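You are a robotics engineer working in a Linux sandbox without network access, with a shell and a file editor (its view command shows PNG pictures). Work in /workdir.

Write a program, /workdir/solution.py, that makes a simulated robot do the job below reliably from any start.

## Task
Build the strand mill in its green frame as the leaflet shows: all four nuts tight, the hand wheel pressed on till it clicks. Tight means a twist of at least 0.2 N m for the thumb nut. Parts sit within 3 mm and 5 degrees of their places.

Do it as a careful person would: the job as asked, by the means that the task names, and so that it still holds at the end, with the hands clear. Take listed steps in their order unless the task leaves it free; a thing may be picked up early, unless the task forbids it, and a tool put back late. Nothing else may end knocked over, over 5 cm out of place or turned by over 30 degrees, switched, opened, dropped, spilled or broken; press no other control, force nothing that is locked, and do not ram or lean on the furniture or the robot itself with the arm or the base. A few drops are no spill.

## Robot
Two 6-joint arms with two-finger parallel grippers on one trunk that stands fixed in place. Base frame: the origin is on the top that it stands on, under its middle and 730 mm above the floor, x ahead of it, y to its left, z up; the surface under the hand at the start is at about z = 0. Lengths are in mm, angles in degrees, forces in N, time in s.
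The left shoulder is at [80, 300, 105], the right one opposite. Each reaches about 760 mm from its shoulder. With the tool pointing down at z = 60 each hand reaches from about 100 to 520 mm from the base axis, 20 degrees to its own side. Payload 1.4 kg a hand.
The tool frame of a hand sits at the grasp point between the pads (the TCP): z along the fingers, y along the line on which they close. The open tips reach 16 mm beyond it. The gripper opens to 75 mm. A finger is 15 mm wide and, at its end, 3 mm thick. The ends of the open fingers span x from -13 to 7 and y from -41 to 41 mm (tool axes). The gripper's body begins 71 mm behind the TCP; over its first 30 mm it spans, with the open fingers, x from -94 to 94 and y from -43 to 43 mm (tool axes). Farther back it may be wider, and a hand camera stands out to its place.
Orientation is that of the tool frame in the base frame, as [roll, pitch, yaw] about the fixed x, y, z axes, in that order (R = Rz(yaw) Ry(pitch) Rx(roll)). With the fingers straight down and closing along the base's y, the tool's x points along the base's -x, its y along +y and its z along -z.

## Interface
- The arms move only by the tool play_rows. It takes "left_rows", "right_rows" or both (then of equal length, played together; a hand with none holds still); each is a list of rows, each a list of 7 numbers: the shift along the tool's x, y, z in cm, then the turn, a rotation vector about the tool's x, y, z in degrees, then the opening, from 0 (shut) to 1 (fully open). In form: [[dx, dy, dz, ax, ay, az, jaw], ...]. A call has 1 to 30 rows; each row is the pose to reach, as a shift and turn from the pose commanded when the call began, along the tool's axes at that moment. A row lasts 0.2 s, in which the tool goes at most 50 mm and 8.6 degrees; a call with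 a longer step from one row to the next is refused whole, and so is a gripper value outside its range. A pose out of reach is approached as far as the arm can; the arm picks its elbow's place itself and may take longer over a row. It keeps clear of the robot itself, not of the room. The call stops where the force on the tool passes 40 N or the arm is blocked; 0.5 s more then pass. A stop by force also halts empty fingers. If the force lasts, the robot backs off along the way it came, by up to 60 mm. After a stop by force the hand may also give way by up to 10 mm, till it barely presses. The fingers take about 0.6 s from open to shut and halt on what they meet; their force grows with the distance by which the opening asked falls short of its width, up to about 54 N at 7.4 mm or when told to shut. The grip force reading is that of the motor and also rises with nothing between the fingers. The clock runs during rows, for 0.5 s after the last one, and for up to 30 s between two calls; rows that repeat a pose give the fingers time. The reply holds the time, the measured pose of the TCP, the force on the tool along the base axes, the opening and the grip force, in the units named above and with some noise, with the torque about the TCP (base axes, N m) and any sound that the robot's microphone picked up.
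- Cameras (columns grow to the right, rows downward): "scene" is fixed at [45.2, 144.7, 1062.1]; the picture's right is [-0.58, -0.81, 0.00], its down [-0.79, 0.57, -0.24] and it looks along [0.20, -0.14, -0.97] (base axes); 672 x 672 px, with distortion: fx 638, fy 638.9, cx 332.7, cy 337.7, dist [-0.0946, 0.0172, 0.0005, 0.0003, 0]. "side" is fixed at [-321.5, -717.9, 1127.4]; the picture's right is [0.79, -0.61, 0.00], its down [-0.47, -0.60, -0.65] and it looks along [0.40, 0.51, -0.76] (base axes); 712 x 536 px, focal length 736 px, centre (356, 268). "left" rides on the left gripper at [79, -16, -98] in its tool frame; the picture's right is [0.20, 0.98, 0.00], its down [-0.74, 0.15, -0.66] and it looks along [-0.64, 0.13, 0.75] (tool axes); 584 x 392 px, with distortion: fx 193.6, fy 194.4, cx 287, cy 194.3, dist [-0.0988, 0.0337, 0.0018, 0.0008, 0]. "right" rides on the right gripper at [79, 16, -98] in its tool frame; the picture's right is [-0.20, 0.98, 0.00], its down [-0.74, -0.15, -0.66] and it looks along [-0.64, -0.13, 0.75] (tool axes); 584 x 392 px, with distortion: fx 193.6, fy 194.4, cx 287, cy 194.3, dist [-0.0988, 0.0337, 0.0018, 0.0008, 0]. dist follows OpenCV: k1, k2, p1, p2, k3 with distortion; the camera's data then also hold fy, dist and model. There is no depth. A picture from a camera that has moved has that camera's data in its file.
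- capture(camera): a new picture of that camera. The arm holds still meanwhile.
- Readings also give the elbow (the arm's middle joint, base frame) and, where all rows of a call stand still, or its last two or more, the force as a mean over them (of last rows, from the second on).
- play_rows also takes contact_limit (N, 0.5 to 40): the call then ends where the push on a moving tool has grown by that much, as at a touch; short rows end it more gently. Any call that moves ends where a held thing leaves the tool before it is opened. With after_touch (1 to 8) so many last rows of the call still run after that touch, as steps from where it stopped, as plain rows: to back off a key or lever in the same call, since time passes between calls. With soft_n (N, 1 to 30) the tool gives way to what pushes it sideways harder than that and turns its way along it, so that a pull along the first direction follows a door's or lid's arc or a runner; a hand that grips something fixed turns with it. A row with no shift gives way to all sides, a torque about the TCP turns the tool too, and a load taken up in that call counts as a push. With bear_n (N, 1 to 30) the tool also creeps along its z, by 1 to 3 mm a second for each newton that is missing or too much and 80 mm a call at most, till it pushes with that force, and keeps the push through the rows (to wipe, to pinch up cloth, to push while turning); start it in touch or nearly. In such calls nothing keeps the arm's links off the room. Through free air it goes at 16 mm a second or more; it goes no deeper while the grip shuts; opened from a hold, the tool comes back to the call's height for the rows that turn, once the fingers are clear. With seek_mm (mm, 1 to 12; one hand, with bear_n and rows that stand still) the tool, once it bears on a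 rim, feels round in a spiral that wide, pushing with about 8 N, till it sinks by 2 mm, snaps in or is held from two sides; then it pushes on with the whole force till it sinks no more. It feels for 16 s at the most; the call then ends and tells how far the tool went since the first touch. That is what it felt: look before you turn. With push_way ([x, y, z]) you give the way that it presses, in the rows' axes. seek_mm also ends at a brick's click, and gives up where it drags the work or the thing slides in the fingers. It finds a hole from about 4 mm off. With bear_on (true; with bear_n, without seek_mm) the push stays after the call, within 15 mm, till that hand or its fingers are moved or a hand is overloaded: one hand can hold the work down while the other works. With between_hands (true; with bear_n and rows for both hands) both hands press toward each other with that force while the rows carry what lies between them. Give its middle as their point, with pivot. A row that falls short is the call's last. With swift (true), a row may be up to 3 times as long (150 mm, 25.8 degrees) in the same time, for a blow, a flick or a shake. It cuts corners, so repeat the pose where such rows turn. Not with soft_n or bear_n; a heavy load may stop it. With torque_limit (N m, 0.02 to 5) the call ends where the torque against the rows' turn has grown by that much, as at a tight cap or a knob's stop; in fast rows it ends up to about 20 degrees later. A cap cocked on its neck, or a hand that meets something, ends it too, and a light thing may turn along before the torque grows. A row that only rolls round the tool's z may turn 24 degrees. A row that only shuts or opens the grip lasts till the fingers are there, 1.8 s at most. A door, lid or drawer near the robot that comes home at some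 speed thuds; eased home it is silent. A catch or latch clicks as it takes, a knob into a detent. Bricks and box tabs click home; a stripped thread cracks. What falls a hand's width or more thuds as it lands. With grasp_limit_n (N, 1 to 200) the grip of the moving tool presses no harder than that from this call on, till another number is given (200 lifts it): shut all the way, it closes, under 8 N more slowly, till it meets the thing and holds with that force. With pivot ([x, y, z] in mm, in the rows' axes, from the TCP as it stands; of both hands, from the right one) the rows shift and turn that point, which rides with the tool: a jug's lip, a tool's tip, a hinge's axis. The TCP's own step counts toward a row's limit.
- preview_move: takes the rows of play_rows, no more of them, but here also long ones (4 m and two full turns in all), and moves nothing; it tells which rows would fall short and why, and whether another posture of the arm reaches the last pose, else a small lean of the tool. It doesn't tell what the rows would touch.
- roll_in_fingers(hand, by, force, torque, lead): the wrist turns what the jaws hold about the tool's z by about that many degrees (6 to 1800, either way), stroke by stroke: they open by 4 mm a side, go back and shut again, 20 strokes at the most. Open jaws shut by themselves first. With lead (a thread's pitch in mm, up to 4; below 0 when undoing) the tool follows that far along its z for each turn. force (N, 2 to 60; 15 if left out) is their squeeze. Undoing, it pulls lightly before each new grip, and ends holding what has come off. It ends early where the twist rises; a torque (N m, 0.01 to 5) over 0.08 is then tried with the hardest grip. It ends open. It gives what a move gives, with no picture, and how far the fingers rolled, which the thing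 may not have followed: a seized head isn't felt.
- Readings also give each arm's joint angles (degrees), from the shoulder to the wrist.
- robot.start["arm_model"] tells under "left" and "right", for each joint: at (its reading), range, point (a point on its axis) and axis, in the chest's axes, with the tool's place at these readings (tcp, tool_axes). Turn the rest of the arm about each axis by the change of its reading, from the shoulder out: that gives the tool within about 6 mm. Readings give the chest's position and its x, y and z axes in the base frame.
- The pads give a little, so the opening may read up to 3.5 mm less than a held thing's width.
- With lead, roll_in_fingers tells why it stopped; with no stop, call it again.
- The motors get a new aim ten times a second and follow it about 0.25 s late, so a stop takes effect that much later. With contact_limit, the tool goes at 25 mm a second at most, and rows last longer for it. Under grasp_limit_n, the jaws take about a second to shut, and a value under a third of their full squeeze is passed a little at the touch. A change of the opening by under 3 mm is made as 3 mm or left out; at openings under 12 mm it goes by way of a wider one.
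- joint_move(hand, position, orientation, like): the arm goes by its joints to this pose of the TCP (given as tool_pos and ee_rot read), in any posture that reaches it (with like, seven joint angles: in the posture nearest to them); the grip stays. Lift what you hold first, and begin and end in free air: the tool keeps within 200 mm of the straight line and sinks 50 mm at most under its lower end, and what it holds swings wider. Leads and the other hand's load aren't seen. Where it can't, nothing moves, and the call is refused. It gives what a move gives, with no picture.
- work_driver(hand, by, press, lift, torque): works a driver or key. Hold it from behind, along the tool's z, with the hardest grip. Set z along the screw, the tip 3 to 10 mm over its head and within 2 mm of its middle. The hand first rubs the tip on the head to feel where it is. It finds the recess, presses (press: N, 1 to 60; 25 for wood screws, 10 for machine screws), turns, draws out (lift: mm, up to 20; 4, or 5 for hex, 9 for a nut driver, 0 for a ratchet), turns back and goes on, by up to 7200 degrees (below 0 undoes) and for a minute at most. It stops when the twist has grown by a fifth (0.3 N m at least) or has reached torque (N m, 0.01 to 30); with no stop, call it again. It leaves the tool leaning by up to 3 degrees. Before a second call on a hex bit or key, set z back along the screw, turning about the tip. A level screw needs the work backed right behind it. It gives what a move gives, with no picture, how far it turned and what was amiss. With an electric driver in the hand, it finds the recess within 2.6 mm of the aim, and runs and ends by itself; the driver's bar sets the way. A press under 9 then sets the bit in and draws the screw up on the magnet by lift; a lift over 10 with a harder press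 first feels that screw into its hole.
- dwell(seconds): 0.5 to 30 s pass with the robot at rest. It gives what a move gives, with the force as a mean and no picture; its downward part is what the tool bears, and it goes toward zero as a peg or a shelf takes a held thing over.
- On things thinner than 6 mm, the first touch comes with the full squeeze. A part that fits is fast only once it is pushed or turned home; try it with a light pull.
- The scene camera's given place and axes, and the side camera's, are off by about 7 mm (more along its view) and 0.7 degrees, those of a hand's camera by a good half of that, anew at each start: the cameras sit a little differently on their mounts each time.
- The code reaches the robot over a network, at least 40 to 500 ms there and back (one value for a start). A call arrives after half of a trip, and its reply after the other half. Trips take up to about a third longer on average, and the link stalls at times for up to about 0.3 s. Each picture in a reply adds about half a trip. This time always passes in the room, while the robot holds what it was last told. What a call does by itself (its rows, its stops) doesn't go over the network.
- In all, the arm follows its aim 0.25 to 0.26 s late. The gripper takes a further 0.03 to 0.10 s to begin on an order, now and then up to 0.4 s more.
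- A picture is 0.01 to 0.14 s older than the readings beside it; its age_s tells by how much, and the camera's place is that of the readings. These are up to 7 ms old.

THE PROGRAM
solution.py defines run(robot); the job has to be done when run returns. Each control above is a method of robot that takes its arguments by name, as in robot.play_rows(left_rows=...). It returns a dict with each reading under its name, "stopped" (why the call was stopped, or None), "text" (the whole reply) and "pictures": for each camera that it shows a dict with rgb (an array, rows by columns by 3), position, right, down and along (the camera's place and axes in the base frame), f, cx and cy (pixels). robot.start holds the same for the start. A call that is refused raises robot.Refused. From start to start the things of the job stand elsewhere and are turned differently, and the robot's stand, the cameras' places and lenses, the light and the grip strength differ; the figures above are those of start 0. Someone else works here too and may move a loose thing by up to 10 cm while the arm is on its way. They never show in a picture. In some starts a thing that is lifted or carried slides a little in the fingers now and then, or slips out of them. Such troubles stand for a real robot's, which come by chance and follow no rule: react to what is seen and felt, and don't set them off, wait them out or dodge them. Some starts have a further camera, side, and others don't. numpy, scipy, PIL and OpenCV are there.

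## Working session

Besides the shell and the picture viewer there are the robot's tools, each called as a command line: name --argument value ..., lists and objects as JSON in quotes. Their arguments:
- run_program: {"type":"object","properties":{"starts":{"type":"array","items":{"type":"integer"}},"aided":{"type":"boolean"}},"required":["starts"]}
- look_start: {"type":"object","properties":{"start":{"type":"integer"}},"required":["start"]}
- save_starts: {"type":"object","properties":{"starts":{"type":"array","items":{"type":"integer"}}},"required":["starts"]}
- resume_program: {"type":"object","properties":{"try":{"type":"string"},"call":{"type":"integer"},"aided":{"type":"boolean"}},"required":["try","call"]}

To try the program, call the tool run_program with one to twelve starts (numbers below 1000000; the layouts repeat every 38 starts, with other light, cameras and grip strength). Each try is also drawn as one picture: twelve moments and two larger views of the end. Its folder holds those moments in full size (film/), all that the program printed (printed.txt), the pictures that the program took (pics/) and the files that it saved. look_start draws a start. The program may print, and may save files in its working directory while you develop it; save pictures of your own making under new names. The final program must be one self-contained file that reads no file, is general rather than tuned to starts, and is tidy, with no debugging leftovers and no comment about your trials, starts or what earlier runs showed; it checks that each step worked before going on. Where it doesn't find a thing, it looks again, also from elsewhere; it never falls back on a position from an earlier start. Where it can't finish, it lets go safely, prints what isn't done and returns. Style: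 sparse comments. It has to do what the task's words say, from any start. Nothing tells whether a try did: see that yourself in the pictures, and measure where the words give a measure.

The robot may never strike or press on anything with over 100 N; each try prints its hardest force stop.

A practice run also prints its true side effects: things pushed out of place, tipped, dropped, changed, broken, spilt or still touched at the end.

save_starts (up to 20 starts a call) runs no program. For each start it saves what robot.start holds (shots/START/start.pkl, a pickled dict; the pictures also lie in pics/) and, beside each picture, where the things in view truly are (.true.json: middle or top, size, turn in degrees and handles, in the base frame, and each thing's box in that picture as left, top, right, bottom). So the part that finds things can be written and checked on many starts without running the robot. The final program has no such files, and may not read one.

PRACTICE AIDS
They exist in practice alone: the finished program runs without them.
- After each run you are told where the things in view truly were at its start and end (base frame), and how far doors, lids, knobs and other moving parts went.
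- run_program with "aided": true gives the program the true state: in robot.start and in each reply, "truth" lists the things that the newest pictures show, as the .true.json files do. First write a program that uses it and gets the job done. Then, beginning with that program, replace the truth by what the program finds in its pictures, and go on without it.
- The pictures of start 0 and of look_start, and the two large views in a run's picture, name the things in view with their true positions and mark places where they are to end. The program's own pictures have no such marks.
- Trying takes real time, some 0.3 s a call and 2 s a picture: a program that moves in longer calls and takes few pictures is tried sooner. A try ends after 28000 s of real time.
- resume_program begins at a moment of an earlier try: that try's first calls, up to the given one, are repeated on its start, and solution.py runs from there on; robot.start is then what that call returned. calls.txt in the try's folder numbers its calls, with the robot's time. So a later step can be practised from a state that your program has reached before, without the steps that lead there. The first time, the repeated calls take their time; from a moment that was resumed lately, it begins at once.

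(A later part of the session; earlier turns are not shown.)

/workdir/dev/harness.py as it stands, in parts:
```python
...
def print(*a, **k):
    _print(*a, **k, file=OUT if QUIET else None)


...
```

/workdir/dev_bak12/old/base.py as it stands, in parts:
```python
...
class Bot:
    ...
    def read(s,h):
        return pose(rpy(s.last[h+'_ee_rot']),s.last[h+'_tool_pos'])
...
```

```bash
cd /workdir/dev; grep -n "def search" -A 40 bench.py; grep -n "def survey" -A 30 bench.py; grep -n "capture(" *.py | grep -v "^[a-z][0-9]\|harness\|dbg"
```

```text
200:        def searches():
201-            if self.margin < 10:
202-                yield None, (5, 3, 2, 2)
203-                yield None, (14, 9, 6, 4, 3, 2, 2)
204-            yield cover(shot, FRAME, inv(shot.T), 45 if self.margin > 10 else 15)[2], (20, 14, 9, 6, 4, 3, 2, 2)
205-
206-        before = arm.tool  #D
207-        fit = arm.sight(shot, FRAME, np.eye(4), arm.in_view() + self.around(shot, frame=False), searches(), least=0.4)
208-        print('  frame %s %.2f n%.0f s%.1f' % (arm.name, fit.score, fit.count, fit.surprise), fit.good, self.robot.n, untwist(inv(before) @ arm.tool))  #D
209-        NOTE('frame', shot, fit)  #D
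210-        return fit.good
211-
212-    def from_above(self, swing=None):
213-        """A picture of the scene camera, with the arms parked, or folded at another swing."""
214-        for arm in self.arms:
215-            q = arm.parked if swing is None else self.folded(arm, [swing])
216-            if np.abs(arm.q - q).max() > 10:
217-                self.travel(arm, arm.foot @ chain(q)[6])
218-        shot = Shot(self.robot.capture(camera="scene")["pictures"]["scene"])
219-        shot.T = self.overhead.T
220-        return self.hide(shot)
221-
222-    def find_mill(self, reply):
223-        """Takes the mill's axes from the frame, if the scene camera shows it."""
224-        shot, base = Shot(reply["pictures"]["scene"]), self.arms[0].origin @ inv(self.arms[0].base)
225-        shot.T = base @ shot.T
226-        points = blobs(self.hide(shot), "green", 30, 12, 90, lambda p: norm((p - carry(base, EX * 325))[:2]) < 450)
227-        fit = best_fit(shot, FRAME, np.eye(4), points[:6], range(-90, 91, 10), 50, loose=3)
228-        if fit and fit.score > 0.35:
229-            for arm in self.arms:
230-                arm.origin = inv(fit.place) @ arm.origin
231-            shot.T, self.overhead = inv(fit.T), shot
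232-
233-    def clear_view(self):
234-        """Finds the mill, and parks the arms where they have room and hide little."""
235-        self.find_mill(self.robot.start)
236-        for arm in self.arms:
237-            back = min(range(0, 60, 5), key=lambda d: abs(chain(arm.q - (0, d, 0, 0, 0, 0))[6, 2, 3] - 340))
238-            arm.follow([arm.q - (0, back, 0, 0, 0, 0)])
239-        for swing in (0, 20, -20):
240-            if self.overhead is None:
--
389:    def search(self, kind):
390-        """Glances round for all that is missing, then combs the table while a holder or one of this kind is."""
391-        for shot in self.glances():
392-            self.review(shot)
393-            if not self.missing():
394-                return
395-        spots = [np.array([x, y, 15.0]) for y in range(-480, 481, 160) for x in (-300, -110, 80)]
396-        for spot in sorted(filter(self.in_reach, spots), key=lambda p: -self.odds_at(p)):
397-            if not {kind, *HOLDERS} & {*self.missing()}:
398-                return
399-            for shot in self.views(self.nearest_arm(spot), spot, 260):
400-                self.review(shot)
401-
402-    def survey(self):
403-        self.clear_view()
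404-        self.shots = [self.overhead]
405-        self.spot_leaflet()
406-        self.spot_things(self.overhead)
407-        for margin, distance, count in ((25.0, 300, 1), (6.0, 250, 3)):
408-            self.margin = margin
409-            for arm in self.arms:
410-                for shot in self.views(arm, EZ * 60, distance, count, screened=False):
411-                    if self.sight_frame(arm, shot) and count > 1:
412-                        self.shots.append(shot)
413-        self.margin = 0.0
414-        self.spot_leaflet()
415-        for shot in self.shots:
416-            if self.missing():
417-                self.spot_things(shot)
402:    def survey(self):
403-        self.clear_view()
404-        self.shots = [self.overhead]
405-        self.spot_leaflet()
406-        self.spot_things(self.overhead)
407-        for margin, distance, count in ((25.0, 300, 1), (6.0, 250, 3)):
408-            self.margin = margin
409-            for arm in self.arms:
410-                for shot in self.views(arm, EZ * 60, distance, count, screened=False):
411-                    if self.sight_frame(arm, shot) and count > 1:
412-                        self.shots.append(shot)
413-        self.margin = 0.0
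414-        self.spot_leaflet()
415-        for shot in self.shots:
416-            if self.missing():
417-                self.spot_things(shot)
arm.py:228:        shot = Shot(self.robot.capture(camera=self.name)["pictures"][self.name])
bench.py:218:        shot = Shot(self.robot.capture(camera="scene")["pictures"]["scene"])
bench.py:243:                self.find_mill(self.robot.capture(camera="scene"))
bench.py:249:        self.find_mill(self.robot.capture(camera="scene"))
```

View /workdir/runs/063_start345/film.png

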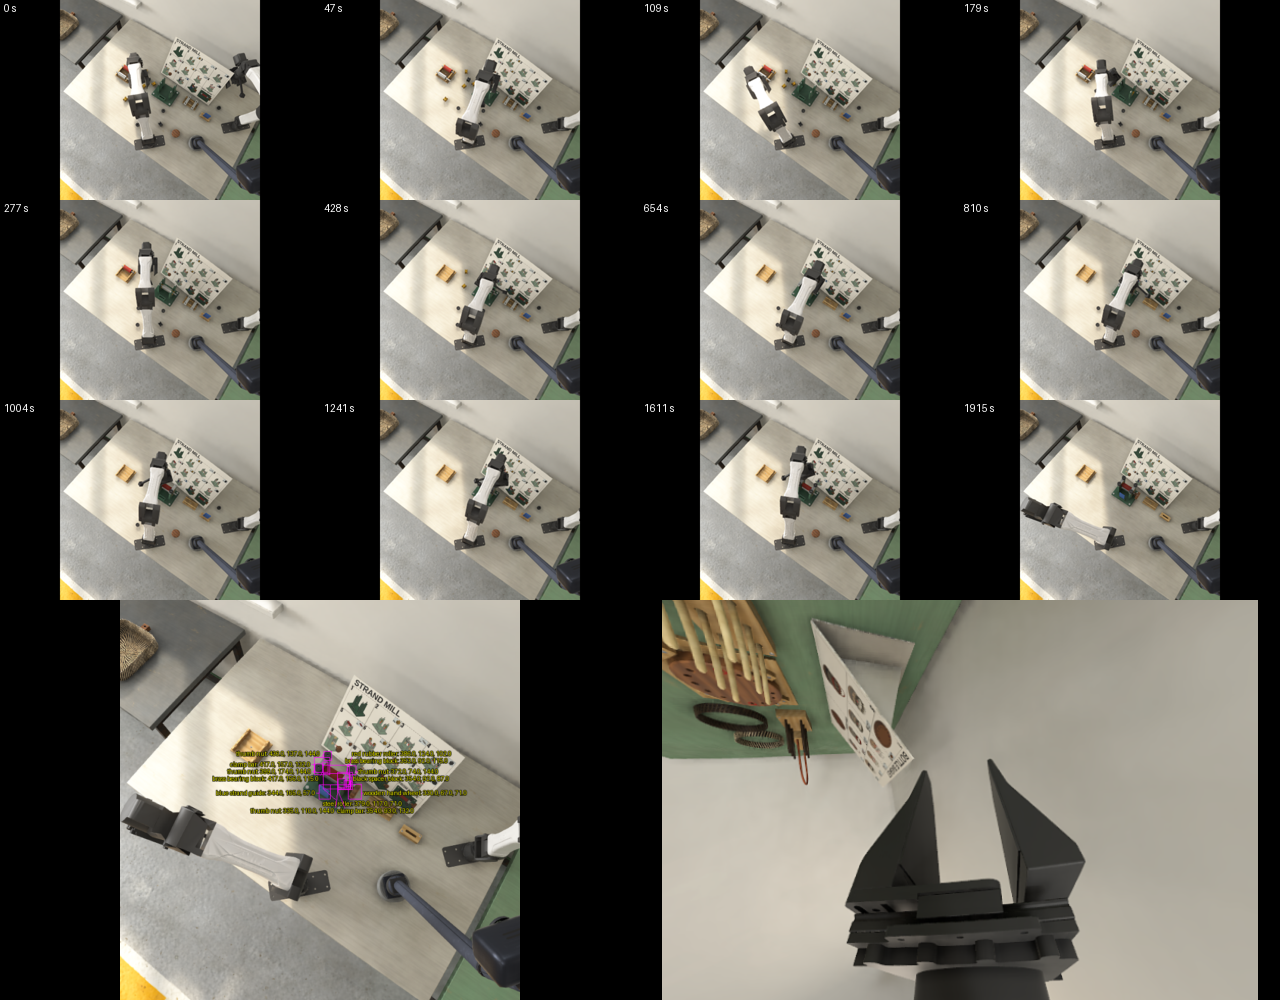

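```bash
cd /workdir; for d in runs/062_* runs/063_*; do echo "$d scene at calls: $(ls $d/pics | grep 'scene.png' | cut -d_ -f1 | sort -n | tr '\n' ' ')"; done; grep -n "def glances" -A 22 dev/bench.py; python3 -c "import ast;ast.parse(open('solution.py').read());print('parses')"; cmp solution.py runs/063_start349/solution.py && echo "same file as was tried"
```

```text
runs/062_start334 scene at calls: 000 007 778 
runs/062_start335 scene at calls: 000 007 963 1017 
runs/062_start336 scene at calls: 000 007 
runs/062_start337 scene at calls: 000 007 
runs/062_start338 scene at calls: 000 007 
runs/062_start339 scene at calls: 000 007 175 184 187 
runs/062_start340 scene at calls: 000 007 
runs/062_start341 scene at calls: 000 007 
runs/063_start342 scene at calls: 000 007 
runs/063_start343 scene at calls: 000 007 
runs/063_start344 scene at calls: 000 007 109 135 210 420 
runs/063_start345 scene at calls: 000 007 046 048 052 
runs/063_start346 scene at calls: 000 007 
runs/063_start347 scene at calls: 000 007 036 
runs/063_start348 scene at calls: 000 007 184 303 
runs/063_start349 scene at calls: 000 007 962 
380:    def glances(self):
381-        """Pictures from above, and of where a part was lost."""
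382-        shot = self.from_above()
383-        self.still = unchanged(shot, self.overhead)
384-        yield shot
385-        if self.lost_at is not None:
386-            yield from self.views(self.nearest_arm(self.lost_at), self.lost_at, 200, 2)
387-        yield from map(self.from_above, (100, 20))
388-
389-    def search(self, kind):
390-        """Glances round for all that is missing, then combs the table while a holder or one of this kind is."""
391-        for shot in self.glances():
392-            self.review(shot)
393-            if not self.missing():
394-                return
395-        spots = [np.array([x, y, 15.0]) for y in range(-480, 481, 160) for x in (-300, -110, 80)]
396-        for spot in sorted(filter(self.in_reach, spots), key=lambda p: -self.odds_at(p)):
397-            if not {kind, *HOLDERS} & {*self.missing()}:
398-                return
399-            for shot in self.views(self.nearest_arm(spot), spot, 260):
400-                self.review(shot)
401-
402-    def survey(self):
parses
same file as was tried
```

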